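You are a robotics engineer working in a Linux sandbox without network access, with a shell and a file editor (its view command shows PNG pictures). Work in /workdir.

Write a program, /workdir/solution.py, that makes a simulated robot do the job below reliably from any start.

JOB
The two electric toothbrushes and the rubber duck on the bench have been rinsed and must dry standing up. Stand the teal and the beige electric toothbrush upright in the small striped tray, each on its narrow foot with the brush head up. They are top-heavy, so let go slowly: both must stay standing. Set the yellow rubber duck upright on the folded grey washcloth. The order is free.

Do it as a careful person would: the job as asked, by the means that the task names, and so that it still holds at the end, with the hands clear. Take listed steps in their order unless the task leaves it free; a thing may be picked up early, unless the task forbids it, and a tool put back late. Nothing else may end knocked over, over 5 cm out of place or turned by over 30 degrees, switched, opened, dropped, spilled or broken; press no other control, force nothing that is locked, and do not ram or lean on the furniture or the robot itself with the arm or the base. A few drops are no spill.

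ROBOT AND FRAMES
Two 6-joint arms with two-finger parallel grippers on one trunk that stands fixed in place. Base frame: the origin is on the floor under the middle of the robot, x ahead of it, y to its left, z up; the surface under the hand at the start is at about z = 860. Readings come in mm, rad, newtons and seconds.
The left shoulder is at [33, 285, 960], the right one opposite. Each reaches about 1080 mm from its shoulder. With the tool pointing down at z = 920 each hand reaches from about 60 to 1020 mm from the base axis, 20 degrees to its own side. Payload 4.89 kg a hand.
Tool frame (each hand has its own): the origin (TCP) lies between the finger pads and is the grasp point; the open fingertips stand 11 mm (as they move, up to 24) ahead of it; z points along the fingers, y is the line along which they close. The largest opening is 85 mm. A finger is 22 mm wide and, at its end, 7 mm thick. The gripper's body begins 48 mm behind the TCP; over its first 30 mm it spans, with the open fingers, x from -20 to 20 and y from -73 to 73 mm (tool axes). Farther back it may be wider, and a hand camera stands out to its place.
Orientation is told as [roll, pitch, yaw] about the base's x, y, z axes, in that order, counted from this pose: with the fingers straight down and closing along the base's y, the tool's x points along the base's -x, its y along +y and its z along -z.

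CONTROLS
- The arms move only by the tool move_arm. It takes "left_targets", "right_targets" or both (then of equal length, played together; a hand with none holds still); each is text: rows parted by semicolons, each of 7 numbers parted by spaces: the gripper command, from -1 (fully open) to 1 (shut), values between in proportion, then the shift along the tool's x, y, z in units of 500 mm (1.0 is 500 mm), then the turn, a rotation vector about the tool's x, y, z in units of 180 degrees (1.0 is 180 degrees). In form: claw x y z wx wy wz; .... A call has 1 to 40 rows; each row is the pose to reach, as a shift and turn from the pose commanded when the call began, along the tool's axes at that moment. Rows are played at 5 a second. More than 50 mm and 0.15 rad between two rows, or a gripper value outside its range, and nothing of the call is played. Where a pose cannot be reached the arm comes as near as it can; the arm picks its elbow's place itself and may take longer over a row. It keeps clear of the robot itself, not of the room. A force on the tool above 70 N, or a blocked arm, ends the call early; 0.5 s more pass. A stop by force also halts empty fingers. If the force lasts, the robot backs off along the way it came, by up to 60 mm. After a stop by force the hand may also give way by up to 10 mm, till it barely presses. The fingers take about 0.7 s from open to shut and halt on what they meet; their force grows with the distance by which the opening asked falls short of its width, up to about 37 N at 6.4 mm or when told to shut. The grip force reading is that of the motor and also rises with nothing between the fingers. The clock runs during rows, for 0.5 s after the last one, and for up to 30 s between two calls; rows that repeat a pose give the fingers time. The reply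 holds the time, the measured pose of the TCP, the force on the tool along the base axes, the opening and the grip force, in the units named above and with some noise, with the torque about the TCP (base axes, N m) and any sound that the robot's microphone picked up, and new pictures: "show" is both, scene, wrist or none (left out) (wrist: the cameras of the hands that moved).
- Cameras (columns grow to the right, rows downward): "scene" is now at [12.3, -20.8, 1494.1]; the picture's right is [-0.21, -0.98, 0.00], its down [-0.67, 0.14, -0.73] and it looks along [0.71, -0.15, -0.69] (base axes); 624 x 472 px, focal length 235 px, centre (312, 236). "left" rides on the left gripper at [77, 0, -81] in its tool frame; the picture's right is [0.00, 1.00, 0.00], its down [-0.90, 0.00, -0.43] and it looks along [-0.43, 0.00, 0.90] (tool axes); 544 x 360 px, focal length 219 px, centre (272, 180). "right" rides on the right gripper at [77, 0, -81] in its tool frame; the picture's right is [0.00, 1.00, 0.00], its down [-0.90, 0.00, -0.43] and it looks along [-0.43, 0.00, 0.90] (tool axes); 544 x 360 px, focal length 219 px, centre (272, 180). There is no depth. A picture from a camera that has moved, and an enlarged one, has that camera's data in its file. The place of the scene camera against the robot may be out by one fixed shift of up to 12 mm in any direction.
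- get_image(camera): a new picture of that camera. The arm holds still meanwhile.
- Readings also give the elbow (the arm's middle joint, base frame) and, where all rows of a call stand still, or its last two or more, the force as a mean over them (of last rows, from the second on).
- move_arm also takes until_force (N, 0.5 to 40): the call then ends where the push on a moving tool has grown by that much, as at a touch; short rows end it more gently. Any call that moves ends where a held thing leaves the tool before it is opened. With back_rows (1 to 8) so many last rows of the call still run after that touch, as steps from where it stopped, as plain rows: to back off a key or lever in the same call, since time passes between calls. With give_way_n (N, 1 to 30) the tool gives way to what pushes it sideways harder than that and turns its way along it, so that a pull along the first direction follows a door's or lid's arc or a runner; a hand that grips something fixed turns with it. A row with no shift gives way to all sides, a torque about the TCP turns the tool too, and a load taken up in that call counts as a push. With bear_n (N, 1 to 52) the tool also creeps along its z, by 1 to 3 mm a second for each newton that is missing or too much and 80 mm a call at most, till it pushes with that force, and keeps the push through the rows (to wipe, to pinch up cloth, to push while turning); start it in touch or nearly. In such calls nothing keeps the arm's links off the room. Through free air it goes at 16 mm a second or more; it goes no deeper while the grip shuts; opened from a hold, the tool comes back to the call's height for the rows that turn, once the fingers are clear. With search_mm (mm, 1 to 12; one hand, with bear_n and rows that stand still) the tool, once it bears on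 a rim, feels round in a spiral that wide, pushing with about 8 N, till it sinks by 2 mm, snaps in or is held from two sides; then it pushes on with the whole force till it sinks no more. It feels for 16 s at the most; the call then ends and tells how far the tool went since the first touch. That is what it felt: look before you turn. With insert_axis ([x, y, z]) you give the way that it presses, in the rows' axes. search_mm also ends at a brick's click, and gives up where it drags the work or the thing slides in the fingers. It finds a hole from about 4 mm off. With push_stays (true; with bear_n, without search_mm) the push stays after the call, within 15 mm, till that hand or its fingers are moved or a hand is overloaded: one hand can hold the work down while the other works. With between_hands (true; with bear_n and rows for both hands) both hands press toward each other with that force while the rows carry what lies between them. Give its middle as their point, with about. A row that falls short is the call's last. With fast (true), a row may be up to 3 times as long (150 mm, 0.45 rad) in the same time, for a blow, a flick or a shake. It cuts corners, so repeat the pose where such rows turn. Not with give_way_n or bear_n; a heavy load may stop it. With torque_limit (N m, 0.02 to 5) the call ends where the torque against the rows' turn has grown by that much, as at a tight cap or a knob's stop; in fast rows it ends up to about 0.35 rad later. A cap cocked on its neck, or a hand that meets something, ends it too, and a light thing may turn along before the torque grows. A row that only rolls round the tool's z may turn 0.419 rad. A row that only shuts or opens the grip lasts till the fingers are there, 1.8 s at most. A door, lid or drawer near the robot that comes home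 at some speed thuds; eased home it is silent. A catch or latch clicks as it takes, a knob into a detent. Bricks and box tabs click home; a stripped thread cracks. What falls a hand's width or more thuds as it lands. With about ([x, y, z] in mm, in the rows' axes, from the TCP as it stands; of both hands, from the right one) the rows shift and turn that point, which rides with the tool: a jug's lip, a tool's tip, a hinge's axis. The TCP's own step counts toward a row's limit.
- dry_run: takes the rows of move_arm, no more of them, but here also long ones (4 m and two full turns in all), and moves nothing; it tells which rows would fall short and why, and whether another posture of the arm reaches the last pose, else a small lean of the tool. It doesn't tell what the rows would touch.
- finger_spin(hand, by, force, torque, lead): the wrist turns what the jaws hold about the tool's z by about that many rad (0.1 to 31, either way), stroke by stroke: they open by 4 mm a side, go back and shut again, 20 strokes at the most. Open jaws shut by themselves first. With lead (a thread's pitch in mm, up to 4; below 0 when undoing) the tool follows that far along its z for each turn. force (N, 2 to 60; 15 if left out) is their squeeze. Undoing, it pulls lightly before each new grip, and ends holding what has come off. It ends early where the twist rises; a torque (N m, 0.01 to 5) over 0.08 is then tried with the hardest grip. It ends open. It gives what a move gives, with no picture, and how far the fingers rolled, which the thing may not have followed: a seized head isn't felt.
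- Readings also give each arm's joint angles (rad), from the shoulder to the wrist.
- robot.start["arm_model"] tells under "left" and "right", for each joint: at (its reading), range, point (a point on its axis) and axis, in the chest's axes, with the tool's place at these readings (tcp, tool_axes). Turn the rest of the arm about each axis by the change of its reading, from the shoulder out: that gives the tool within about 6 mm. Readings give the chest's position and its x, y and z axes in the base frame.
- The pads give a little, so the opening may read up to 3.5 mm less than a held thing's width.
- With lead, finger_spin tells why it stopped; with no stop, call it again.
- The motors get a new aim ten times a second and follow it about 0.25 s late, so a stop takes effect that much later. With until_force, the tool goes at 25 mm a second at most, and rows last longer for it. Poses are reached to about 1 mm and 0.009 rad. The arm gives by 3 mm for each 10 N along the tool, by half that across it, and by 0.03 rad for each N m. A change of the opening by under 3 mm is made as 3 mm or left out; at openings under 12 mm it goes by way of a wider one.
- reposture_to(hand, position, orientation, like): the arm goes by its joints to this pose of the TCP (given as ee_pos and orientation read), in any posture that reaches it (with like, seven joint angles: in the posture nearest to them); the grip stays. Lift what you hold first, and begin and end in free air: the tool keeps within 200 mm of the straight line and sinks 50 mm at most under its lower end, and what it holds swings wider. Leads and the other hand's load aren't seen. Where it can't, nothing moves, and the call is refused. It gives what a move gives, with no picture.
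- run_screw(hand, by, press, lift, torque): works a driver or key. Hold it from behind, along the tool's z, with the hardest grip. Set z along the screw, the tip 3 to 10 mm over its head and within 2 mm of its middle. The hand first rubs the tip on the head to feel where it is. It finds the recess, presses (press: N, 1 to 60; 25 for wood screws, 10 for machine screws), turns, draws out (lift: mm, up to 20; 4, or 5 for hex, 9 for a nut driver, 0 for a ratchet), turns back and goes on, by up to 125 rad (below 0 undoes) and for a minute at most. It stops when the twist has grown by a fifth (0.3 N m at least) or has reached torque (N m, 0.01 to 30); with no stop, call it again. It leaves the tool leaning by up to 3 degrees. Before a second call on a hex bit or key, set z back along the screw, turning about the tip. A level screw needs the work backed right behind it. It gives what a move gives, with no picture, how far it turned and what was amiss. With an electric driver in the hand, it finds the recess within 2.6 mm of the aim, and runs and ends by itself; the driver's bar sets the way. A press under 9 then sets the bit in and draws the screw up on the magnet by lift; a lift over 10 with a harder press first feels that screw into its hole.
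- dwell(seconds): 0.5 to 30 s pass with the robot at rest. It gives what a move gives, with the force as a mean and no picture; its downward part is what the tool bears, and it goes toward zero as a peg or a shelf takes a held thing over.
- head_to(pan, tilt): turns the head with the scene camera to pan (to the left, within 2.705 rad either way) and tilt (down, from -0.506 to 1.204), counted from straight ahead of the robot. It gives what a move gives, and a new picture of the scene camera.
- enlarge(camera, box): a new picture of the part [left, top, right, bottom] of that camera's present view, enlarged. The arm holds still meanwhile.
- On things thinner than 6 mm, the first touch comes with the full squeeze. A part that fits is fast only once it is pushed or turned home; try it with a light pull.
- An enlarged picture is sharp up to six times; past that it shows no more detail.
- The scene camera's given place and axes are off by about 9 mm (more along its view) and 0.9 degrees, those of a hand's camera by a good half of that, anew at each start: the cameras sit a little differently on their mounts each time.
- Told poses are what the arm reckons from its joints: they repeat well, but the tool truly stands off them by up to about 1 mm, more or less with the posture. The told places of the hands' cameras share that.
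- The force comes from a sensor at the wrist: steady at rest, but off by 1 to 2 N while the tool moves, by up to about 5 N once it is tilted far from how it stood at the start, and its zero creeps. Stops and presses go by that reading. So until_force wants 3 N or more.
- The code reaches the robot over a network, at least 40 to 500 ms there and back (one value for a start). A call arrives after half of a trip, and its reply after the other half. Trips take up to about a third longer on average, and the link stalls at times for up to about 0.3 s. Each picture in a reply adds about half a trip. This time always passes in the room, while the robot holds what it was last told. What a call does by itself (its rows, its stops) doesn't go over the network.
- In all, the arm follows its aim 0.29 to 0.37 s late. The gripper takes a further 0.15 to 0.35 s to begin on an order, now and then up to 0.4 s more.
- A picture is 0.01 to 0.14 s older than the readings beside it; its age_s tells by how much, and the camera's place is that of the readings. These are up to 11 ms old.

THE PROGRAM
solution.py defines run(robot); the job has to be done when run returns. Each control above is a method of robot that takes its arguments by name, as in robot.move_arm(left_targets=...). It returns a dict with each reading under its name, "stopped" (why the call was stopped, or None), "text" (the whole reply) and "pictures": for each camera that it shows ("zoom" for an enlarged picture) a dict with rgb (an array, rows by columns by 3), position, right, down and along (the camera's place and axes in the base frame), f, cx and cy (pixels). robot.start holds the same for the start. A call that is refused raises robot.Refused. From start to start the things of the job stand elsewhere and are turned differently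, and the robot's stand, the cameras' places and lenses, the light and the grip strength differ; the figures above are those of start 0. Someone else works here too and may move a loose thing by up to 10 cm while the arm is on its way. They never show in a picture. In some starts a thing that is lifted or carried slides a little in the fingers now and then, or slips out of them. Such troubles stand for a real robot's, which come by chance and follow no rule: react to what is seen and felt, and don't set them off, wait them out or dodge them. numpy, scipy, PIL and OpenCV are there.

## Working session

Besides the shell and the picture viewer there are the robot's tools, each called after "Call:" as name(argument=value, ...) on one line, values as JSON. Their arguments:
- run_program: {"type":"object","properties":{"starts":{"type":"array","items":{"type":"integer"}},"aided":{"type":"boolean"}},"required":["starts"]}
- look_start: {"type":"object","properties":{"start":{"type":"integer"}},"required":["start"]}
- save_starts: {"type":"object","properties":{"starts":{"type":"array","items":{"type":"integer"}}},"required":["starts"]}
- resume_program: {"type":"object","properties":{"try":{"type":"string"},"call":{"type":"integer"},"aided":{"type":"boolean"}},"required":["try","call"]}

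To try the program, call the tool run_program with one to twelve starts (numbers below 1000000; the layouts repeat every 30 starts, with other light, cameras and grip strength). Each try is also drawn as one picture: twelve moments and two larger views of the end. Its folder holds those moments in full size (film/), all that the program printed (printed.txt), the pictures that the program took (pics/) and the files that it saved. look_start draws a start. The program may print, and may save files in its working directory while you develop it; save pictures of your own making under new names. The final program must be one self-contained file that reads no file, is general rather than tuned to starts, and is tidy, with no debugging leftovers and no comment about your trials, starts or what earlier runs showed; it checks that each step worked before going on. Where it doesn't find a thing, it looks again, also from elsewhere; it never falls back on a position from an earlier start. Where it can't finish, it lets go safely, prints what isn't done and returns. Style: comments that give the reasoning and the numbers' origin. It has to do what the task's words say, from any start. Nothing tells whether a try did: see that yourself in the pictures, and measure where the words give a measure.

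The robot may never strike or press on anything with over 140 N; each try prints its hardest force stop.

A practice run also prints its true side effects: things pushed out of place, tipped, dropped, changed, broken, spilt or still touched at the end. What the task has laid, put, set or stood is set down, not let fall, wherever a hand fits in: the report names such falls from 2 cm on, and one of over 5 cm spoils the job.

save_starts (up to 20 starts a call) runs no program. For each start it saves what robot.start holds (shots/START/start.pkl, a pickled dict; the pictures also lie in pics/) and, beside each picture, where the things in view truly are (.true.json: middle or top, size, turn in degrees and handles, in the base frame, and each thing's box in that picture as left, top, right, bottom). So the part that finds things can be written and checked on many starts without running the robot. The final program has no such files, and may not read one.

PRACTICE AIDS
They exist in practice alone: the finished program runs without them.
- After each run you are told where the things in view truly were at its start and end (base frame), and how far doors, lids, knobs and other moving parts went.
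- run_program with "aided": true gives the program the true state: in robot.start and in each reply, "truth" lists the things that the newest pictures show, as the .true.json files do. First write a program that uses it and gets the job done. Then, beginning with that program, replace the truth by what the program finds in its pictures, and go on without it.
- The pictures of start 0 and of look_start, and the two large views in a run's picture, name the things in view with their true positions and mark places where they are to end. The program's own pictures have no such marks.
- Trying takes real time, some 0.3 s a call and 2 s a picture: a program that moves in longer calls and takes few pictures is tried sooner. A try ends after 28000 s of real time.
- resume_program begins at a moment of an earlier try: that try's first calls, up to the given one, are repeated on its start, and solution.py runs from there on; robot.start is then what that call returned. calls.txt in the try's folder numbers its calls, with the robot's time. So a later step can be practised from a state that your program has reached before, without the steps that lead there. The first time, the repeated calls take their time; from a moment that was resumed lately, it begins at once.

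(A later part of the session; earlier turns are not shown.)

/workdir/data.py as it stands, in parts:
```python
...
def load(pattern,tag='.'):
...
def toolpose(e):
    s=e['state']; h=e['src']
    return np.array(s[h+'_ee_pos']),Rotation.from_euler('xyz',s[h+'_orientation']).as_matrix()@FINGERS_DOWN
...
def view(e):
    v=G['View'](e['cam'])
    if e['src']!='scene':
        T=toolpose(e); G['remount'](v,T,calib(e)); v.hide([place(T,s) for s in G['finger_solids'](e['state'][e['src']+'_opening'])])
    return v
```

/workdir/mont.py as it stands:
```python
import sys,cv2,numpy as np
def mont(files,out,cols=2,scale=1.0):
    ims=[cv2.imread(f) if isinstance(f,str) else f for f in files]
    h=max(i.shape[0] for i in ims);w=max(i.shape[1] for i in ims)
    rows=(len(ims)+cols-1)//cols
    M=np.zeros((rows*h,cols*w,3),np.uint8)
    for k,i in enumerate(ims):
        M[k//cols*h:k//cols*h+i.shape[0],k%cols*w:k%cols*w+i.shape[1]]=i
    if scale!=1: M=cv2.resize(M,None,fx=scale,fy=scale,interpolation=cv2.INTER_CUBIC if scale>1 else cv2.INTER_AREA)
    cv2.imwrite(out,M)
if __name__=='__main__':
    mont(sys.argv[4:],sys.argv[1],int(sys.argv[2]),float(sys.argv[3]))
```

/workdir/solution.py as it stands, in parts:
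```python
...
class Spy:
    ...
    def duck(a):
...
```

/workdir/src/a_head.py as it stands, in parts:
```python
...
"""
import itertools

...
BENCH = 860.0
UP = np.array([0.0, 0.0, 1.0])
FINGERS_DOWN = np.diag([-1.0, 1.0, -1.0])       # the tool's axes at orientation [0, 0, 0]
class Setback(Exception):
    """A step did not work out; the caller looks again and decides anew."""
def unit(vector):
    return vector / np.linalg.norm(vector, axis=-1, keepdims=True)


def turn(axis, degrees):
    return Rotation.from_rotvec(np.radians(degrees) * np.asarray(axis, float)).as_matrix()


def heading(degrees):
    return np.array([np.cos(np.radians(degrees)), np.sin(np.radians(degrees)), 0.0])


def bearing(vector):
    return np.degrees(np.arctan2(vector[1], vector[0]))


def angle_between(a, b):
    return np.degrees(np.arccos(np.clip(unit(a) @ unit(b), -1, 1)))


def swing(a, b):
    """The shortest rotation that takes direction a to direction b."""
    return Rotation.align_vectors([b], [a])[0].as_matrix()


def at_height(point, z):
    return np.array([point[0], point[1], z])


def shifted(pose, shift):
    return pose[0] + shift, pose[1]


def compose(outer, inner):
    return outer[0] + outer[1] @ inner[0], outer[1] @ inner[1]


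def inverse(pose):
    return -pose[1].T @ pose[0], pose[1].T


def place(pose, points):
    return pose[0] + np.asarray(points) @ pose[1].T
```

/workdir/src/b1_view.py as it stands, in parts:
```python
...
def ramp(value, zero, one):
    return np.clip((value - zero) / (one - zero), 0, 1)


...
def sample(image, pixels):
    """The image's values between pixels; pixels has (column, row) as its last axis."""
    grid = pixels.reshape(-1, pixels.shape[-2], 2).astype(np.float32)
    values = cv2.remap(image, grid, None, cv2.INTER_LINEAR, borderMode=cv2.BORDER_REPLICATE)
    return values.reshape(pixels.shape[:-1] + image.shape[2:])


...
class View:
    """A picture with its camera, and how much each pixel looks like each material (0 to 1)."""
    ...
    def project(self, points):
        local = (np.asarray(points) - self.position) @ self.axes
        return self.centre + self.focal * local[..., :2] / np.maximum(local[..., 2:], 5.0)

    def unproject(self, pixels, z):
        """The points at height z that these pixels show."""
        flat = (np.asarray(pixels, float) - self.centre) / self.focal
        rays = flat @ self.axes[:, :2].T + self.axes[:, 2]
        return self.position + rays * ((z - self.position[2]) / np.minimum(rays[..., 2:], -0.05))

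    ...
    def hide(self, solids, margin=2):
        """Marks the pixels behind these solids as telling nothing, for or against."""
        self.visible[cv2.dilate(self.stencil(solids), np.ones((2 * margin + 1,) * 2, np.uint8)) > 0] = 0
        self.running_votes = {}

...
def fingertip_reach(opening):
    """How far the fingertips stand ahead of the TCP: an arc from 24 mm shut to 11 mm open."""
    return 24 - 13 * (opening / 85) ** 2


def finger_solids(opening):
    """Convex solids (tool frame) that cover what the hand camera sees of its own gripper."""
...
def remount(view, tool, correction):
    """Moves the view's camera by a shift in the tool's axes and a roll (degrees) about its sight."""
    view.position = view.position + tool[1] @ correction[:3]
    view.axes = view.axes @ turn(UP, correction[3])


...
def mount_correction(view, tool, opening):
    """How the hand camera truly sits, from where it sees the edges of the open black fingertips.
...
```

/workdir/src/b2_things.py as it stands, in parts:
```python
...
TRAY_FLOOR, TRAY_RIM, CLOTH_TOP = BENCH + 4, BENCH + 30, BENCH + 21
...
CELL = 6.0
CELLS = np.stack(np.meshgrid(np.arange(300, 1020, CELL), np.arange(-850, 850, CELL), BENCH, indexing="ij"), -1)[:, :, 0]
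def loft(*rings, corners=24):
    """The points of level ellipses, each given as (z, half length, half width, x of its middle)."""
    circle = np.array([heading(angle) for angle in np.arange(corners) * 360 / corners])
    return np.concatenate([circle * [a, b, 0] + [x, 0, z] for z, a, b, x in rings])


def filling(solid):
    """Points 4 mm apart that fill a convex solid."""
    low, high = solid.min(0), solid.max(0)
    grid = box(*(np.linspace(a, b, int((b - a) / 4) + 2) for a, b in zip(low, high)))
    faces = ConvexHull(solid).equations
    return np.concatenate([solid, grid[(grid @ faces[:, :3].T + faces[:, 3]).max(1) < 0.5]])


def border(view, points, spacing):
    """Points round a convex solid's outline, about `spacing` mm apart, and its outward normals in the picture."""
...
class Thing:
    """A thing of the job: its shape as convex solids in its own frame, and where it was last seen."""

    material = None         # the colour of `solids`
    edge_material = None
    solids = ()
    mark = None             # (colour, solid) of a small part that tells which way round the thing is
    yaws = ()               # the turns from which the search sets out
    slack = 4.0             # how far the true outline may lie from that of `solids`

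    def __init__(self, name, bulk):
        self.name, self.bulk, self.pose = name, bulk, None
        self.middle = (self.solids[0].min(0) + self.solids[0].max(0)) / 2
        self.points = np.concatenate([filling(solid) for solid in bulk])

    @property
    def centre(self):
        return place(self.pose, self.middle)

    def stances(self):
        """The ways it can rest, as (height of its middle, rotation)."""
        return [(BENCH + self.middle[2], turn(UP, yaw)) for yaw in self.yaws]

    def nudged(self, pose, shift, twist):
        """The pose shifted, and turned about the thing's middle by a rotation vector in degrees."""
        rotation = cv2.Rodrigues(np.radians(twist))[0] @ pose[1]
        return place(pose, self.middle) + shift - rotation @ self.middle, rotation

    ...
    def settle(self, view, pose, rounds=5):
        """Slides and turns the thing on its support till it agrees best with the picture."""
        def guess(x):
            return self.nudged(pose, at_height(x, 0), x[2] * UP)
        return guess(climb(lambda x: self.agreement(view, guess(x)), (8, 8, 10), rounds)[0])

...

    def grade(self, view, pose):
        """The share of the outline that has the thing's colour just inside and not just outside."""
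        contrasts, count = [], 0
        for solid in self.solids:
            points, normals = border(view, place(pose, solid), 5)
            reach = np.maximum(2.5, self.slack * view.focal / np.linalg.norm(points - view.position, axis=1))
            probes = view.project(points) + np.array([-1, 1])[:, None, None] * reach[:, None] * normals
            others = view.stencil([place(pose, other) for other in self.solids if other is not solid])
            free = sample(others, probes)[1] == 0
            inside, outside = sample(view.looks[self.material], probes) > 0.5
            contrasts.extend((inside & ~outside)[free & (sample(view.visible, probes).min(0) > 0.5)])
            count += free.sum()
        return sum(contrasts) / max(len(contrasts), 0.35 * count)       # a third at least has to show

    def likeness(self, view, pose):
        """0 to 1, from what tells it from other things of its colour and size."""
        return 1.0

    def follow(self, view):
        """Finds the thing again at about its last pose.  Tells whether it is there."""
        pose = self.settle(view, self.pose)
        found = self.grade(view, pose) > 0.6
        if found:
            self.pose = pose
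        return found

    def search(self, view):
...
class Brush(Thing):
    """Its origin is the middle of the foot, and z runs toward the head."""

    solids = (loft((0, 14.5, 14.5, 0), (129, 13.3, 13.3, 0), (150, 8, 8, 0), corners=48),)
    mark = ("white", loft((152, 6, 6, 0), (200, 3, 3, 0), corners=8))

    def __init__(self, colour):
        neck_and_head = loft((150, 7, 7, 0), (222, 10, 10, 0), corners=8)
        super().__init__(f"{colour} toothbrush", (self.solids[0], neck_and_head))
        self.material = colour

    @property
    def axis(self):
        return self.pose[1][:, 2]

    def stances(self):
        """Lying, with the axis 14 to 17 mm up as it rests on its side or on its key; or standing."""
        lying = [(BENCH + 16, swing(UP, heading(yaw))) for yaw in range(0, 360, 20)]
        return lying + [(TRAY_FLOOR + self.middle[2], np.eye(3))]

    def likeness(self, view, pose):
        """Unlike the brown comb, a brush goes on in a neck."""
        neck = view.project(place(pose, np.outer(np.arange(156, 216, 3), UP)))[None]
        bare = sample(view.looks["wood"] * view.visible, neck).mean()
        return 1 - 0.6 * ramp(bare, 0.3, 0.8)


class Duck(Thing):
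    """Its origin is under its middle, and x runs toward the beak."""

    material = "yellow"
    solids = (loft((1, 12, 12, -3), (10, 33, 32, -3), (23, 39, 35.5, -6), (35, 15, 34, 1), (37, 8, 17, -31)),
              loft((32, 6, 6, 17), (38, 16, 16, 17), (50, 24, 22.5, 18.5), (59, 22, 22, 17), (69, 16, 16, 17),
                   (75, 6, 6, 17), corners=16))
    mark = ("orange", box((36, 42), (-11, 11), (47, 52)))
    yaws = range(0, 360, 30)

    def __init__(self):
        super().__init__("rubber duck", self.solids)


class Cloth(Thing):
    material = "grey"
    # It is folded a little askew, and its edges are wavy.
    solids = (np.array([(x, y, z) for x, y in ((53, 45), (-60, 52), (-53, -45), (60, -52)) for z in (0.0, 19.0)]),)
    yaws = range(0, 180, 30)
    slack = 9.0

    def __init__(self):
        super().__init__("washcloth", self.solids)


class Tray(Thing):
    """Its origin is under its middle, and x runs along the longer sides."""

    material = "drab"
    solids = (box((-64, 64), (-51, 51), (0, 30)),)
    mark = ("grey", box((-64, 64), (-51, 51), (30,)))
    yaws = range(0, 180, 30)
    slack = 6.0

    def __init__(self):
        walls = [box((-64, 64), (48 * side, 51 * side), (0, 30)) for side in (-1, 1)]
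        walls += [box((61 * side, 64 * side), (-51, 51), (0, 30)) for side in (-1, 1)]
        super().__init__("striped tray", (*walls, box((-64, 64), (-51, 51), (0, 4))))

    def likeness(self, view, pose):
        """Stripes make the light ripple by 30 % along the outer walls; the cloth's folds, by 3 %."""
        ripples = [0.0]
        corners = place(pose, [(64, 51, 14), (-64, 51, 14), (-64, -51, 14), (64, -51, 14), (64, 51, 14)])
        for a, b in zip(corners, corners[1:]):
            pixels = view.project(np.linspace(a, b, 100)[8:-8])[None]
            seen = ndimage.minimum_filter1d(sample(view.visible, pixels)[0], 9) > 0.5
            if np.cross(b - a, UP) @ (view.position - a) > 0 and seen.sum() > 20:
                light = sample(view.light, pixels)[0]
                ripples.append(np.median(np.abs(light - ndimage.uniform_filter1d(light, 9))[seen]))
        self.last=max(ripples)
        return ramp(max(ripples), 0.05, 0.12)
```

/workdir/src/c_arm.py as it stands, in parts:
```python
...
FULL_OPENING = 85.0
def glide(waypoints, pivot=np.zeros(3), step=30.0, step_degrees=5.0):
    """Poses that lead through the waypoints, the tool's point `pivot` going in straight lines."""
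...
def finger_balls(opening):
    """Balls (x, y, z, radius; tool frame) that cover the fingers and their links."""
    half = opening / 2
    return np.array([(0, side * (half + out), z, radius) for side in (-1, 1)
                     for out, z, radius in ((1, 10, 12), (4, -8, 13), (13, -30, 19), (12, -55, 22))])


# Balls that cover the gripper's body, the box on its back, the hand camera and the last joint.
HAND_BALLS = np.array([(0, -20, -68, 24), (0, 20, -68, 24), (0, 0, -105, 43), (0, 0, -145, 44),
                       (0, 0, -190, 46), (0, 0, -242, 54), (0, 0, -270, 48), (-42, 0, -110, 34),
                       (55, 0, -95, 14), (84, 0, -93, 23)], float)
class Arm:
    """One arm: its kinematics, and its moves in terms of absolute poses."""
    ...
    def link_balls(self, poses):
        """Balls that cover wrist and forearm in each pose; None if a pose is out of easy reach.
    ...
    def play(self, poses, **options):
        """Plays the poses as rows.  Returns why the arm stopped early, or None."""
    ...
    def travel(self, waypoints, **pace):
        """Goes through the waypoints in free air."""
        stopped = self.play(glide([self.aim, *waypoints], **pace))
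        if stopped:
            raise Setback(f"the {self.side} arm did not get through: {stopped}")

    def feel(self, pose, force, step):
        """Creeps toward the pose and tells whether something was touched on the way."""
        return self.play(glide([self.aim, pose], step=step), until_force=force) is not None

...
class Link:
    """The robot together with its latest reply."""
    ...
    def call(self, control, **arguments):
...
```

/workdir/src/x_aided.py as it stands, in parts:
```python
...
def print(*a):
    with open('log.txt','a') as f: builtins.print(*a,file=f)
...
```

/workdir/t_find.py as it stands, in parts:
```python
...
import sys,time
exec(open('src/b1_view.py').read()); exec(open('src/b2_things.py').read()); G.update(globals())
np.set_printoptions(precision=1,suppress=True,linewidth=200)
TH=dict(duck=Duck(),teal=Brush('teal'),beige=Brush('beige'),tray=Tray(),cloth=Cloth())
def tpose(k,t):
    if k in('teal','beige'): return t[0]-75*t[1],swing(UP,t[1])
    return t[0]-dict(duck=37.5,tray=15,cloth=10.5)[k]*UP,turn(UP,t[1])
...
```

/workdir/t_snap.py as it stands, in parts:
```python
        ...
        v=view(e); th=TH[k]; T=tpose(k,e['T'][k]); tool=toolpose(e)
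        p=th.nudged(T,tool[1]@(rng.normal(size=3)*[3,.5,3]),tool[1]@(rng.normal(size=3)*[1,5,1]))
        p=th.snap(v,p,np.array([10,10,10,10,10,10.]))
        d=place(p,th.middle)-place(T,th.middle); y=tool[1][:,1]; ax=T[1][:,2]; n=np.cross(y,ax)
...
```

View /workdir/v/a.png

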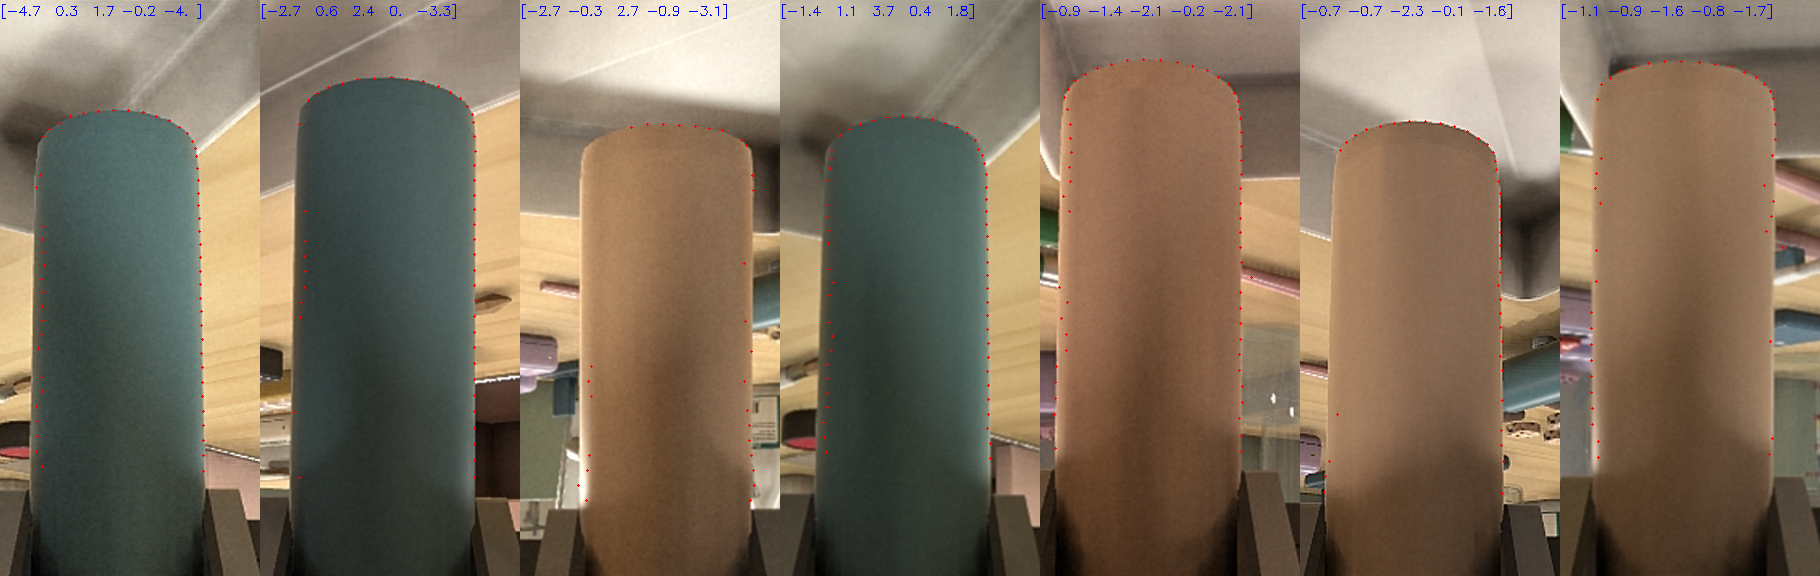

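```bash
cd /workdir; cat > t1.py <<'EOF'
from t_find import *
def snap(self, view, pose, doubt, reaches=(5.,2.5,1.5), pool=3, sat=3., base=0.5, sig=.7, fs=.7, wt=1.):
    x = np.zeros(6)
    for reach in reaches:
        current = self.nudged(pose, *np.split(x * doubt, 2))
        points, normals = border(view, place(current, self.solids[0]), 1.0)
        scale=view.focal / np.median((points - view.position)@view.axes[:,2])
        n=int(4*max(2.5,reach*scale)); offsets=np.arange(-n,n+1)/4
        probes = view.project(points)[:, None] + offsets[:, None] * normals[:, None]
        sharp = 4*np.linalg.norm(ndimage.gaussian_filter(sample(view.rgb, probes), (1,4*sig,0), order=(0,1,0),mode='nearest'), axis=2)
        sharp=np.log1p(sharp/sat)
        look = sample(view.looks[self.edge_material or self.material], probes)
        w=4*max(1.5,1.2*scale)
        leaving = -2.5*w*ndimage.gaussian_filter1d(look, w, 1, order=1,mode='nearest')
        merit=ndimage.gaussian_filter1d(sharp*(base+leaving.clip(0)),pool,0,mode='wrap')
        best = merit.argmax(1)
        good = (sample(view.visible, probes).min(1) > 0.5) & (np.abs(best-n) < n-1)
        if good.sum() < 25: break
        weight=wt*np.sqrt(((merit.max(1)-merit.mean(1))[good]).clip(0,1))
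        edges, normals, own = probes[good, best[good]], normals[good], place(inverse(current), points[good]); self.dbg=edges
        def misses(x):
            pixels = view.project(place(self.nudged(pose, *np.split(x * doubt, 2)), own))
            r=np.sum((pixels - edges) * normals, 1)/fs
            return np.append(weight*np.sign(r)*np.sqrt(np.log1p(r*r)), x)
        x = optimize.least_squares(misses, x).x
    return self.nudged(pose, *np.split(x * doubt, 2))
D=[]; rng=np.random.default_rng(0)
for e in load('runs/00[67]*','(teal|beige)_(overzoom|over|stage|lift)'):
    k,tag=e['tag'].split('_')
    if e['src']=='scene' or not e['T'][k][3]: continue
    v=view(e); th=TH[k]; tool=toolpose(e); T=compose(inverse(tool),tpose(k,e['T'][k]))
    v.position,v.axes=compose(inverse(tool),(v.position,v.axes))
    p=th.nudged(T,rng.normal(size=3)*[2.5,.5,2.5],rng.normal(size=3)*[.3,3,.3])
    D.append((tag,v,th,T,p))
def test(doubt=(3,1,3,.5,4,.5),**kw):
    R={}
    for tag,v,th,T,p in D:
        p=snap(th,v,p,np.array(doubt,float),**kw); d=place(p,th.middle)-place(T,th.middle); ax=T[1][:,2]; n=np.cross([0,1,0],ax)
        R.setdefault(tag,[]).append((d@n,np.degrees(p[1][:,2]@n)))
    print(kw,' | '.join(f'{k} {np.mean(r,0)}±{np.std(r,0)} {np.abs(r).max(0)[1]:.1f}' for k,r in R.items()))
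if __name__=='__main__':
    test(); test(base=.15); test(base=2); test(pool=8); test(sat=10); test(sig=.5); test(wt=.4); test(reaches=(9,4,2,1.5))
EOF
python3 t1.py
```

```text
{} lift [-0.3 -0.8]±[1.4 1.1] 3.9 | stage [1.2 0.6]±[1.5 1.6] 2.9 | over [ 0.9 -0.2]±[2.2 1.5] 2.8 | overzoom [-1.7 -0.7]±[1.1 0.8] 2.3
{'base': 0.15} lift [-0.2 -0.8]±[1.5 1. ] 3.8 | stage [1.9 1. ]±[1.6 1.6] 3.7 | over [ 1.2 -0.3]±[2.3 1.5] 2.6 | overzoom [-1.4 -0.5]±[1.  0.8] 2.1
{'base': 2} lift [-0.7 -0.7]±[1.3 1.2] 4.1 | stage [0.7 0.5]±[1.3 1.7] 3.7 | over [ 0.3 -0.2]±[1.8 1.4] 2.8 | overzoom [-2.  -0.7]±[0.9 0.8] 2.3
{'pool': 8} lift [-0.1 -0.5]±[1.4 1. ] 4.3 | stage [1.7 1. ]±[1.7 2.2] 4.5 | over [1.1 0.3]±[2.  1.9] 3.6 | overzoom [-1.5 -0.5]±[1.2 1.1] 2.8
{'sat': 10} lift [-0.6 -0.7]±[1.4 1.1] 3.8 | stage [0.8 0.7]±[1.4 1.7] 3.1 | over [ 0.4 -0.3]±[1.9 1.3] 2.7 | overzoom [-1.9 -0.8]±[0.9 0.8] 2.2
{'sig': 0.5} lift [-0.5 -0.7]±[1.3 1.1] 3.6 | stage [0.8 0.6]±[1.5 1.7] 3.3 | over [ 0.5 -0.2]±[1.9 1.3] 2.6 | overzoom [-1.9 -0.8]±[0.9 0.7] 2.3
{'wt': 0.4} lift [-0.2 -0.7]±[1.5 1.2] 3.6 | stage [0.8 0.3]±[1.4 1.4] 2.5 | over [-0.  -1.1]±[1.8 1.7] 5.7 | overzoom [-1.6 -0.6]±[0.9 0.8] 2.0
{'reaches': (9, 4, 2, 1.5)} lift [-0.4 -0.8]±[1.4 1. ] 4.1 | stage [1.2 0.7]±[1.5 1.6] 2.7 | over [ 0.8 -0.3]±[2.1 1.5] 2.9 | overzoom [-1.7 -0.7]±[1.1 0.9] 2.3
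```

```bash
cd /workdir; python3 - <<'EOF'
s=open('src/b2_things.py').read()
a=s.index('    def snap(self'); b=s.index('    def grade(self')
s=s[:a]+'''    def edges(self, view, pose, reach):
        """The sharp edges within `reach` mm of the outline, which are truer than the colours' limits.

        Returns points of the outline (own frame), the pixels where they show, normals and weights.
        """
        points, normals = border(view, place(pose, self.solids[0]), 1.0)
        scale = view.focal / np.median((points - view.position) @ view.axes[:, 2]).clip(50)    # pixels a mm
        count = int(4 * max(2.5, reach * scale))                    # four probes to a pixel
        probes = view.project(points)[:, None] + np.arange(-count, count + 1)[:, None] / 4 * normals[:, None]
        slope = ndimage.gaussian_filter(sample(view.rgb, probes), (1, 2.5, 0), order=(0, 1, 0), mode="nearest")
        width = 4 * max(1.5, 1.2 * scale)
        look = sample(view.looks[self.edge_material or self.material], probes)
        colour_ends = (-2.5 * width * ndimage.gaussian_filter1d(look, width, 1, order=1, mode="nearest")).clip(0)
        # A glossy rim mirrors what lies behind it and is lost in places, so neighbours are pooled.
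        merit = ndimage.gaussian_filter1d(np.log1p(np.linalg.norm(slope, axis=2)) * (0.3 + colour_ends), 3, 0)
        best = merit.argmax(1)
        good = (sample(view.visible, probes).min(1) > 0.5) & (np.abs(best - count) < count - 1)
        weights = 0.6 * np.sqrt((merit.max(1) - merit.mean(1)).clip(0, 1))
        return place(inverse(pose), points[good]), probes[good, best[good]], normals[good], weights[good]

    def snap(self, view, pose, doubt):
        """Draws the outline onto the edges.  The pose is out by about `doubt`: mm along x, y, z, degrees about them."""
        def guess(x):
            return self.nudged(pose, *np.split(x * doubt, 2))

        def misses(x, points, pixels, normals, weights):
            miss = np.sum((view.project(place(guess(x), points)) - pixels) * normals, 1) / 0.7
            return np.append(weights * np.sign(miss) * np.sqrt(np.log1p(miss ** 2)), x)     # strays count little

        x = np.zeros(6)
        for reach in (7.0, 3.0, 1.5):
            x = optimize.least_squares(misses, x, args=self.edges(view, guess(x), reach)).x
        return guess(x)

'''+s[b:]
s=s.replace("loft((0, 14.5, 14.5, 0), (129, 13.3, 13.3, 0), (150, 8, 8, 0), corners=48)","loft((0, 14.55, 14.55, 0), (129, 13.55, 13.55, 0), (150, 8, 8, 0), corners=48)")
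open('src/b2_things.py','w').write(s)
s=open('t_snap.py').read()
s=s.replace("rng.normal(size=3)*[3,.5,3]","rng.normal(size=3)*[2,.5,2]").replace("[1,5,1]","[1,3,1]").replace("[10,10,10,10,10,10.]","[4,4,4,4,4,4.]")
open('t_snap.py','w').write(s)
EOF
python3 t_snap.py 'runs/00[67]*'
```

```text
back 19 mean [-0.4 -0.3  6.2  0.1  0.6  0.8] sd [0.9 1.  3.7 0.3 2.7 0.1] max [ 2.   2.1 12.   0.6  4.2  0.9] ming 0.66
hover 39 mean [ 0.2  0.  -1.1 -0.1  1.4  1. ] sd [1.4 0.6 4.1 0.9 0.9 0. ] max [ 3.1  1.6 10.5  5.1  4.3  1. ] ming 0.96
lift 31 mean [-0.6 -0.   0.6 -0.  -0.4  1. ] sd [1.2 0.6 1.3 0.3 0.9 0. ] max [2.8 1.9 3.6 0.7 2.5 1. ] ming 0.95
low 33 mean [-0.5 -0.   1.4 -0.1  0.9  1. ] sd [1.9 0.5 3.4 0.8 0.8 0. ] max [3.8 1.5 7.4 4.6 2.2 1. ] ming 0.98
over 19 mean [-1.5 -0.4  2.  -0.1  0.3  1. ] sd [1.4 0.8 1.9 0.4 1.3 0. ] max [3.7 1.7 5.5 1.1 2.8 1. ] ming 0.94
overzoom 19 mean [ 0.2 -0.3 -0.4  0.  -0.1  0.9] sd [1.6 0.7 1.4 0.3 1.3 0.1] max [6.  1.5 2.6 0.6 2.9 1. ] ming 0.66
stage 19 mean [-1.3 -0.4  1.9  0.1  0.9  1. ] sd [1.6 0.8 1.6 0.4 1.7 0.1] max [4.6 2.  4.6 0.9 3.7 1. ] ming 0.84
touch 19 mean [ 3.1 -0.4  2.  -0.3 -0.6  0.7] sd [4.1 1.  1.8 1.4 1.8 0.2] max [10.9  2.7  5.1  5.7  3.8  1. ] ming 0.47
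tray_hoverdrab 29 mean [-0.2  0.1 -0.1  0.8] sd [1.7 1.8 0.9 0.2] max [6.2 4.  3.1 1. ] ming 0.36
tray_hovergrey 29 mean [-0.1 -0.4 -0.5  0.7] sd [1.9 3.4 1.  0.2] max [ 7.  13.5  3.6  1. ] ming 0.24
tray_overdrab 19 mean [-1.7  0.5  0.6  0.8] sd [4.  2.4 1.6 0.1] max [8.5 5.9 4.  1. ] ming 0.52
tray_overgrey 19 mean [-2.9  0.8  0.9  0.8] sd [3.5 2.1 1.7 0.1] max [8.5 6.1 5.1 1. ] ming 0.56
tray_overzoomdrab 8 mean [-0.   1.6 -1.6  0.7] sd [8.1 4.7 3.8 0.1] max [20.1 12.5 11.4  0.8] ming 0.45
tray_overzoomgrey 8 mean [-0.6  1.5 -1.5  0.7] sd [6.7 3.9 3.7 0.1] max [15.1 10.4 10.5  0.8] ming 0.46
tray_stagedrab 19 mean [-1.8 -0.5  0.6  0.8] sd [3.  2.5 1.8 0.1] max [7.5 6.4 6.6 1. ] ming 0.51
tray_stagegrey 19 mean [ 1.1 -0.9  0.2  0.8] sd [1.9 1.7 2.  0.2] max [4.8 4.8 4.4 1. ] ming 0.34
```

```bash
cd /workdir; python3 - <<'EOF'
s=open('src/b2_things.py').read()
s=s.replace('''        self.name, self.bulk, self.pose = name, bulk, None
        self.middle = (self.solids[0].min(0) + self.solids[0].max(0)) / 2
        self.points = np.concatenate([filling(solid) for solid in bulk])
''','''        self.name, self.bulk = name, bulk           # bulk: convex solids that make up all of it
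        self.middle = (self.solids[0].min(0) + self.solids[0].max(0)) / 2
        self.points = np.concatenate([filling(solid) for solid in bulk])
        self.tree = cKDTree(self.points)
        self.pose = None                            # None while it is not known where the thing is
''')
s=s.replace('''    def stances(self):
        """The ways it can rest''','''    def distances(self, points):
        """How far each point is from the thing, up to 100 mm."""
        return self.tree.query(place(inverse(self.pose), points), distance_upper_bound=100)[0].clip(0, 100)

    def showing(self, view):
        """The share of it that ought to be in the picture."""
        return sample(view.visible, view.project(place(self.pose, self.points[::7]))[None]).mean()

    def stances(self):
        """The ways it can rest''')
s=s.replace('''        """Finds the thing again at about its last pose.  Tells whether it is there."""
        pose = self.settle(view, self.pose)
        found = self.grade(view, pose) > 0.6
        if found:
            self.pose = pose
        return found
''','''        """Its pose if it is still about where it was, else None."""
        pose = self.settle(view, self.pose)
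        near = np.linalg.norm(place(pose, self.middle) - self.centre) < 30
        return pose if near and self.grade(view, pose) > self.pass_grade else None
''')
s=s.replace("    slack = 4.0 ","    pass_grade = 0.6\n    slack = 4.0 ")
s=s.replace('''    material = "drab"
''','''    material = "drab"
    edge_material = "grey"
    pass_grade = 0.4            # its shadow blurs the foot of the walls
''')
s=s.replace('''    def __init__(self, colour):''','''    balls = np.array([(0, 0, s, 16) for s in range(10, 145, 15)] + [(0, 0, s, 9) for s in range(160, 221, 15)], float)
    grip_widths = (24.0, 30.5)      # 28 mm where it is held; the pads give by up to 3.5 mm

    def __init__(self, colour):''')
s=s.replace('''    yaws = range(0, 360, 30)
''','''    yaws = range(0, 360, 30)
    balls = np.array([(-16, 0, 26, 28), (10, 0, 26, 28), (17, 0, 53, 25)], float)
    grip_widths = (58.0, 76.0)      # 68 mm over the wings
''')
open('src/b2_things.py','w').write(s)
s=open('src/c_arm.py').read()
a=s.index('    half = opening / 2\n'); b=s.index('# Balls that cover the gripper')
s=s[:a]+'''    tip = fingertip_reach(opening)
    balls = [(x, out, z, radius) for x in (-7, 0, 7) for out, z, radius in ((4, tip - 4, 5), (5, tip - 14, 6))]
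    balls += [(0, 4, -8, 13), (0, 13, -30, 19), (0, 12, -55, 22)]
    return np.array([(x, side * (opening / 2 + out), z, radius) for side in (-1, 1) for x, out, z, radius in balls])


'''+s[b:]
open('src/c_arm.py','w').write(s)
EOF
cat > src/d_bench.py <<'EOF'
# ---------------------------------------------------------------------------------------------
# What is where on the bench
# ---------------------------------------------------------------------------------------------

class Bench:
    """Takes pictures and keeps track of the things of the job and of all else that lies about."""

    def __init__(self, link, arms):
        self.link = link
        self.duck, self.tray, self.cloth = Duck(), Tray(), Cloth()
        self.brushes = [Brush("beige"), Brush("teal")]
        self.things = [self.duck, *self.brushes, self.tray, self.cloth]
        self.cluttered = np.zeros(CELLS.shape[:2], bool)
        self.off_bench = np.zeros(CELLS.shape[:2], bool)
        self.scene_shift = None
        self.mounts = {}
        pictures = link.robot.start["pictures"]
        self.recognise([self.hand_view(arm, pictures[arm.side]) for arm in arms])

    def home_of(self, thing):
        return self.cloth if thing is self.duck else self.tray

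    def is_home(self, thing):
        """Whether it stands upright with its whole foot in the tray, or its body on the cloth."""
        home = self.home_of(thing)
        if thing.pose is None or home.pose is None:
            return False
        limits = (28, 24) if thing is self.duck else (54, 41)
        return bool(angle_between(thing.pose[1][:, 2], UP) < 10
                    and np.all(np.abs(place(inverse(home.pose), thing.pose[0])[:2]) < limits))

    def enlarged(self, camera, view, points):
        """A new picture of the part of that view which holds these points."""
        size = np.array([view.width, view.height])
        pixels = view.project(points).clip(0, size)
        half = size * np.clip(((np.ptp(pixels, axis=0) + 16) / size).max(), 1 / 6, 1) / 2
        middle = ((pixels.min(0) + pixels.max(0)) / 2).clip(half, size - half)
        corners = [int(value) for value in (*(middle - half), *(middle + half))]
        return self.link.call("enlarge", camera=camera, box=corners)["pictures"]["zoom"]

    def hand_view(self, arm, picture=None):
        """A view from that hand.  Its camera is set right by the first good look at the open fingers."""
        view = View(picture or self.link.call("get_image", camera=arm.side)["pictures"][arm.side])
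        if arm.side not in self.mounts and arm.opening > FULL_OPENING - 2:
            correction, share = mount_correction(view, arm.pose, arm.opening)
            if share > 0.7:
                self.mounts[arm.side] = correction
        remount(view, arm.pose, self.mounts.get(arm.side, np.zeros(4)))
        view.hide([place(arm.pose, solid) for solid in finger_solids(arm.opening)])
        return view

    def close_view(self, arm, view, points):
        return self.hand_view(arm, self.enlarged(arm.side, view, points))

    def scene_views(self):
        """The left and the right half of the reachable bench, overlapping by more than a brush's length."""
        whole = View(self.link.call("head_to", pan=-0.08, tilt=0.75)["pictures"]["scene"])
        return [View(self.enlarged("scene", whole, box((480, 950), (y - 360, y + 360), (BENCH, BENCH + 100))))
                for y in (200, -320)]

    def survey(self):
        """Looks over the whole bench with the head; the arms have to be at rest."""
        views = self.scene_views()
        if self.scene_shift is None:
            # The head's camera misplaces things by up to 45 mm, all about alike; the hands see truer.
            found = [(thing, self.search(thing, views)) for thing in self.things if thing.pose is not None]
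            shifts = [thing.centre - place(pose, thing.middle) for thing, pose in found if pose is not None]
            shifts = [shift for shift in shifts if np.linalg.norm(shift) < 65]
            self.scene_shift = at_height(np.median(shifts, 0), 0) if shifts else np.zeros(3)
        for view in views:
            view.position += self.scene_shift
        for thing in self.recognise(views, tolerance=18):
            thing.pose = None

    @staticmethod
    def search(thing, views):
        rating, pose = max((thing.search(view) for view in views), key=lambda found: found[0])
        return pose if rating > 0.55 else None

    def recognise(self, views, tolerance=0):
        """Brings everything up to date from views from above.  Returns the things that are missing.

        A thing keeps its pose unless it is seen more than `tolerance` away from it.
        """
        def depth(thing):
            return np.inf if thing.pose is None else np.linalg.norm(thing.pose[0] - views[0].position)

        missing = []
        for thing in [*sorted([self.duck, *self.brushes], key=depth), self.tray, self.cloth]:
            if thing.pose is None:
                thing.pose = self.search(thing, views)
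            elif thing.showing(view := max(views, key=thing.showing)) > thing.least_showing:
                pose = thing.follow(view)
                if pose is None and (pose := self.search(thing, views)) is None:
                    missing.append(thing)
                elif np.linalg.norm(place(pose, thing.points) - place(thing.pose, thing.points), axis=1).max() > tolerance:
                    thing.pose = pose
            if thing.pose is not None and thing not in missing:
                for view in views:
                    view.hide([place(thing.pose, solid) for solid in thing.bulk])
        if self.duck.pose is not None and self.cloth.pose is not None:
            self.seat_duck(min(views, key=lambda view: np.linalg.norm(view.position - self.duck.centre)))
        for view in views:
            self.map_clutter(view)
        return missing

    def seat_duck(self, view):
        """Slides the duck along the line of sight onto the cloth or the bench, whichever is under it."""
        ray = self.duck.centre - view.position

        def seated(z):
            return shifted(self.duck.pose, ray * (z - self.duck.pose[0][2]) / ray[2])
        inset = min((55, 49) - np.abs(place(inverse(self.cloth.pose), seated(CLOTH_TOP)[0])[:2]))
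        self.duck.pose = seated(BENCH + (CLOTH_TOP - BENCH) * ramp(inset, -15, 15))

    def map_clutter(self, view):
        """Notes the cells that show neither wood, nor glare, nor a thing of the job and its shadow."""
        pixels = view.project(CELLS + 6 * UP)
        seen = (sample(view.visible, pixels) > 0.5) & (unit(view.position - CELLS)[..., 2] > 0.45)
        foreign = (sample(view.looks["wood"], pixels) < 0.5) & (sample(view.rgb, pixels)[..., 1] < 235)
        for thing in self.things:
            if thing.pose is not None:
                foreign[foreign] = thing.distances(CELLS[foreign] + 10 * UP) > 14
        self.off_bench[seen] = sample(view.bench, pixels)[seen] == 0
        self.cluttered[seen] = (foreign & ~self.off_bench)[seen]

    def hide_in_front(self, view, thing):
        """Masks what may hide the thing: the duck and brushes, and the near walls of a tray it is in."""
        def depth(other):
            return np.linalg.norm((other.centre - view.position)[:2])

        for other in (self.duck, *self.brushes):
            if other is not thing and other.pose is not None and (
                    thing in (self.tray, self.cloth) or depth(other) < depth(thing)):
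                view.hide([place(other.pose, solid) for solid in other.bulk], margin=4)
        if thing in self.brushes and self.is_home(thing):
            eye = place(inverse(self.tray.pose), view.position)
            view.hide([place(self.tray.pose, wall) for wall in self.tray.walls
                       if (eye - wall.mean(0))[:2] @ wall.mean(0)[:2] > 0], margin=6)

    def track(self, thing, view):
        """The thing's pose in a close view; raises a Setback if it is no longer about where it was."""
        self.hide_in_front(view, thing)
        pose = thing.follow(view)
        if pose is None:
            raise Setback(f"the {thing.name} is not where it was")
        return pose


EOF
cat > src/e_plan.py <<'EOF'
# ---------------------------------------------------------------------------------------------
# Choosing grips and ways
# ---------------------------------------------------------------------------------------------

LIFT = 40.0             # carried this high, a thing clears the tray's rim by 10 mm and has not far to fall
HIGH = BENCH + 290      # a hand that points down here passes 40 mm over a standing brush
# In the tray's corners, 13 mm from two walls, two feet stand as far apart as is safe: 79 mm.
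SLOTS = box((-34, 34), (-20, 20), (TRAY_FLOOR - BENCH,))

# held: the thing's pose in the tool's frame; hover: the shift to where the hand has a last look
# round; final: whether the thing can be put in its place with this grip.
Grip = namedtuple("Grip", "cost arm held opening hover final")


def brush_grips(pose):
    """(cost, tool pose, opening, hover, final) for each way to take a brush.

    The pads close 72 mm from the foot, as near the centre of weight as the power key at 100 mm
    allows, with the axis 12 mm ahead of the TCP so that the fingertips stay off the bench.  The
    hand leans toward the head by 30 to 40 degrees: with the brush upright it then points down by
    as much, which keeps its camera and wrist clear of the tray and the bench.
    """
    foot, axis = pose[0], pose[1][:, 2]
    standing = axis[2] > 0.7
    for toward in [heading(angle) for angle in range(-80, 81, 20)] if standing else [-UP]:
        toward = unit(toward - axis * (toward @ axis))
        across = np.cross(axis, toward)
        square = np.column_stack([-axis, across, toward])
        rotations = [(40 - lean, turn(across, lean) @ square, True) for lean in (40, 35, 30)]
        if not standing:
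            rotations += [(0, square @ turn(UP, roll), False) for roll in (0, 180)]
        for (cost, rotation, final), along, opening in itertools.product(rotations, (72, 58), (60, 44)):
            tool = (foot + along * axis - 12 * rotation[:, 2], rotation)
            hover = -90 * rotation[:, 2] if standing else 70 * UP
            yield cost + (72 - along) + (60 - opening) / 2, tool, opening, hover, final


def duck_grips(pose):
    """The same for the duck: from above, with the fingertips on its wings, 26 mm over its base."""
    for side, skew, height in itertools.product((0, 180), (0, -12, 12), (37, 43)):
        rotation = turn(UP, bearing(pose[1][:, 0]) + side + skew) @ FINGERS_DOWN
        twist = abs(bearing(-rotation[:, 0]))
        yield abs(skew) + 2 * (height - 37) + twist / 30, (pose[0] + height * UP, rotation), FULL_OPENING, 100 * UP, True


def stood(held, base, degrees):
    """The tool's pose that stands the held thing upright on that point, the hand facing that way."""
    rotation = swing(held[1][:, 2], UP)
    rotation = turn(UP, degrees + 90 - bearing(rotation[:, 1])) @ rotation
    return base - rotation @ held[0], rotation


def backed_off(tool):
    """Where the hand goes after letting go: straight back along its fingers."""
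    return shifted(tool, -100 * tool[1][:, 2])


class Planner:
    """Weighs moves by reach and by the room that they leave, for the bench as it is now."""

    def __init__(self, bench, arms):
        self.bench, self.arms = bench, arms
        # Pictures from above don't tell heights; most things are about as high as they are wide.
        heights = (2 * CELL * ndimage.distance_transform_edt(bench.cluttered)).clip(0, 150)
        columns = [CELLS[heights >= z] + z * UP for z in range(10, 151, 12)]
        self.clutter = cKDTree(np.concatenate([*columns, np.zeros((1, 3))]))
        self.brink = cKDTree(np.concatenate([CELLS[bench.off_bench], np.zeros((1, 3))]))

    def cost(self, arm, waypoints, opening, target=None, held=None):
        """0 for a move with room to spare, more the tighter it is, and infinite if it can't be made.

        The target is no obstacle; with `held` it rides in the hand.
        """
        poses = [waypoints[0], *glide(waypoints, held[0] if held else np.zeros(3), 20, 10)]
        links = arm.link_balls(poses[1:])
        if links is None:
            return np.inf
        riding = [HAND_BALLS, finger_balls(opening)]
        if held:
            riding.append(np.column_stack([place(held, target.balls[:, :3]), target.balls[:, 3]]))
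        riding = np.concatenate(riding)
        moving = np.array([place(pose, riding[:, :3]) for pose in poses])
        lowest = min((moving[:, :len(HAND_BALLS), 2] - HAND_BALLS[:, 3]).min(), (links[:, 2] - links[:, 3]).min())
        if lowest < BENCH + 15:
            return np.inf
        centres = np.concatenate([*moving, links[:, :3]])
        radii = np.append(np.tile(riding[:, 3], len(poses)), links[:, 3])
        cost = 2 * np.clip(6 - (self.clutter.query(centres, distance_upper_bound=70)[0] - radii).min(), 0, 12)
        for thing in self.bench.things:
            if thing is not target and thing.pose is not None:
                gap = (thing.distances(centres) - radii).min()
                if thing in self.bench.brushes and thing.axis[2] > 0.7:
                    gap -= 12                   # the lightest touch topples a standing brush
                cost += max(12 - gap, 0) + 10 * max(2 - gap, 0)
        return cost

    def route(self, arm, goal):
        """Waypoints for the empty hand: straight if there is room, else over the top."""
        start = arm.aim
        top = (at_height(0.4 * (start[0] + goal[0]) + 0.2 * arm.rest[0], HIGH), FINGERS_DOWN)
        leave, arrive = ((at_height(pose[0], min(pose[0][2] + 120, HIGH)), pose[1]) for pose in (start, goal))
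        routes = ([goal], [leave, goal], [arrive, goal], [leave, arrive, goal], [top, goal], [leave, top, goal],
                  [leave, top, arrive, goal], [leave, arm.rest, goal])
        return min(routes, key=lambda route: self.cost(arm, [start, *route], arm.asked_opening) + len(route))

    def grips(self, thing, pose):
        """The grips that can be had on the thing in that pose, best first."""
        grips = []
        for cost, tool, opening, hover, final in (duck_grips if thing is self.bench.duck else brush_grips)(pose):
            for arm in self.arms:
                total = cost + self.cost(arm, [tool, shifted(tool, 1.1 * hover)], opening, thing)
                total += np.linalg.norm(tool[0] - arm.root) / 50
                if total < TOO_TIGHT:
                    grips.append(Grip(total, arm, compose(inverse(tool), pose), opening, hover, final))
        return sorted(grips, key=lambda grip: grip.cost)

    def delivery(self, arm, thing, start, held):
        """(cost, a pose short of the goal from which to look at it, the pose that sets the thing down)."""
        home = self.bench.home_of(thing)
        if thing is self.bench.duck:
            now = bearing(-start[1][:, 0])
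            options = [(abs(change) / 10, stood(held, at_height(home.centre, CLOTH_TOP), now + change))
                       for change in range(-90, 91, 30)]
        else:
            # The far corner from the other brush, or from the side on which that one still lies.
            other = next(brush for brush in self.bench.brushes if brush is not thing)
            away = np.array([0, arm.outward, 0]) if other.pose is None else unit(
                (home.centre - other.centre) * [self.bench.is_home(other), 1, 0])
            options = [(abs(angle + 40 * arm.outward) / 5 + (40 - (slot - home.centre) @ away) / 2, stood(held, slot, angle))
                       for slot in place(home.pose, SLOTS) for angle in range(-100, 101, 20)]
        best = (TOO_TIGHT, None, None)
        for cost, down in sorted(options, key=lambda option: option[0]):
            if cost >= best[0]:
                break
            cost += self.cost(arm, [down, backed_off(down)], thing.release[-1], thing)
            over = shifted(down, thing.clearance * UP)
            way_back = place(start, held[0]) - place(over, held[0])
            for detour, side in enumerate((way_back, over[1][:, 0])):
                stage = shifted(over, 70 * unit(at_height(side, 1e-6)))
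                total = cost + 3 * detour + self.cost(arm, [start, stage, over], thing.grip_widths[1], thing, held)
                best = min(best, (total, stage, down), key=lambda plan: plan[0])
        return best

    def direct(self, thing, pose):
        """(cost, grip) of the best grip with which the thing can go from that pose to its place."""
        best, tried = (TOO_TIGHT, None), set()
        for grip in self.grips(thing, pose):
            kind = (grip.arm, round(grip.held[1][2, 2], 2))     # the way to the goal hangs on arm and lean only
            if grip.final and grip.cost < best[0] - 10 and kind not in tried:
                tried.add(kind)
                lifted = shifted(compose(pose, inverse(grip.held)), LIFT * UP)
                total = grip.cost + self.delivery(grip.arm, thing, lifted, grip.held)[0]
                best = min(best, (total, grip), key=lambda plan: plan[0])
        return best

    def free_poses(self, thing):
        """Poses in which the thing would rest on bare bench with room for the fingers, nearest first."""
        if thing is self.bench.duck:
            stances = [(0, BENCH + thing.middle[2], thing.pose[1])]
        else:
            now = bearing(thing.axis)
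            stances = [(angle_between(thing.axis, heading(angle)), thing.LYING,
                        turn(UP, angle - now) @ swing(thing.axis, heading(now) + 0.03 * UP) @ thing.pose[1])
                       for angle in (now, *range(-90, 91, 30))]
        shifts = box(np.arange(-240, 241, 20), np.arange(-240, 241, 20), (0,))
        poses = []
        for turned, z, rotation in stances:
            origins = at_height(thing.centre, z) + shifts - rotation @ thing.middle
            centres = (origins[:, None] + thing.balls[:, :3] @ rotation.T).reshape(-1, 3)
            room = [self.clutter.query(centres)[0] + 15, self.brink.query(centres)[0] - 30]
            room += [other.distances(centres) for other in self.bench.things if other is not thing and other.pose is not None]
            room = (np.min(room, 0).reshape(len(shifts), -1) - thing.balls[:, 3]).min(1)
            costs = np.linalg.norm(shifts, axis=1) + 3 * turned + 4 * (40 - room).clip(0)
            poses += [(cost, (origin, rotation)) for cost, origin in zip(costs[room > 18], origins[room > 18])]
        return [pose for _, pose in sorted(poses, key=lambda entry: entry[0])]

    def relay(self, thing):
        """(grip, pose): how to take the thing and where to lay it so that it can then be had well."""
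        grips = self.grips(thing, thing.pose)[:8]
        for pose in self.free_poses(thing)[:400] if grips else ():
            if self.direct(thing, pose)[0] < COMFORTABLE:
                for grip in grips:
                    ends = [compose(end, inverse(grip.held)) for end in (thing.pose, pose)]
                    height = max(end[0][2] for end in ends) + LIFT
                    way = [*((at_height(end[0], height), end[1]) for end in ends), ends[1]]
                    if self.cost(grip.arm, way, grip.opening, thing, grip.held) < COMFORTABLE:
                        return grip, pose
        return None, None


EOF
cat > src/f_job.py <<'EOF'
# ---------------------------------------------------------------------------------------------
# The job
# ---------------------------------------------------------------------------------------------

TRIES = 7       # for each thing: a relay, a thing that was moved and a slip take one each


class Job:
    def __init__(self, robot):
        self.link = Link(robot)
        self.arms = [Arm(self.link, "left"), Arm(self.link, "right")]
        self.bench = Bench(self.link, self.arms)
        self.checked = set()        # things that a hand's camera has seen standing free in their place

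    @property
    def planner(self):
        return Planner(self.bench, self.arms)

    def run(self):
        # The duck goes first, so that nothing has to be carried past standing brushes.
        tries = {thing: 0 for thing in (self.bench.duck, *self.bench.brushes)}
        while True:
            self.attempt(self.step_back_and_look)
            self.checked = {thing for thing in self.checked if self.bench.is_home(thing)}
            waiting = [thing for thing in tries if thing not in self.checked and tries[thing] < TRIES]
            if not waiting:
                break
            thing = min(waiting, key=lambda thing: tries[thing] // 4)   # another thing may be in its way
            tries[thing] += 1
            self.attempt(self.put_away, thing)
        for thing in tries:
            if thing not in self.checked:
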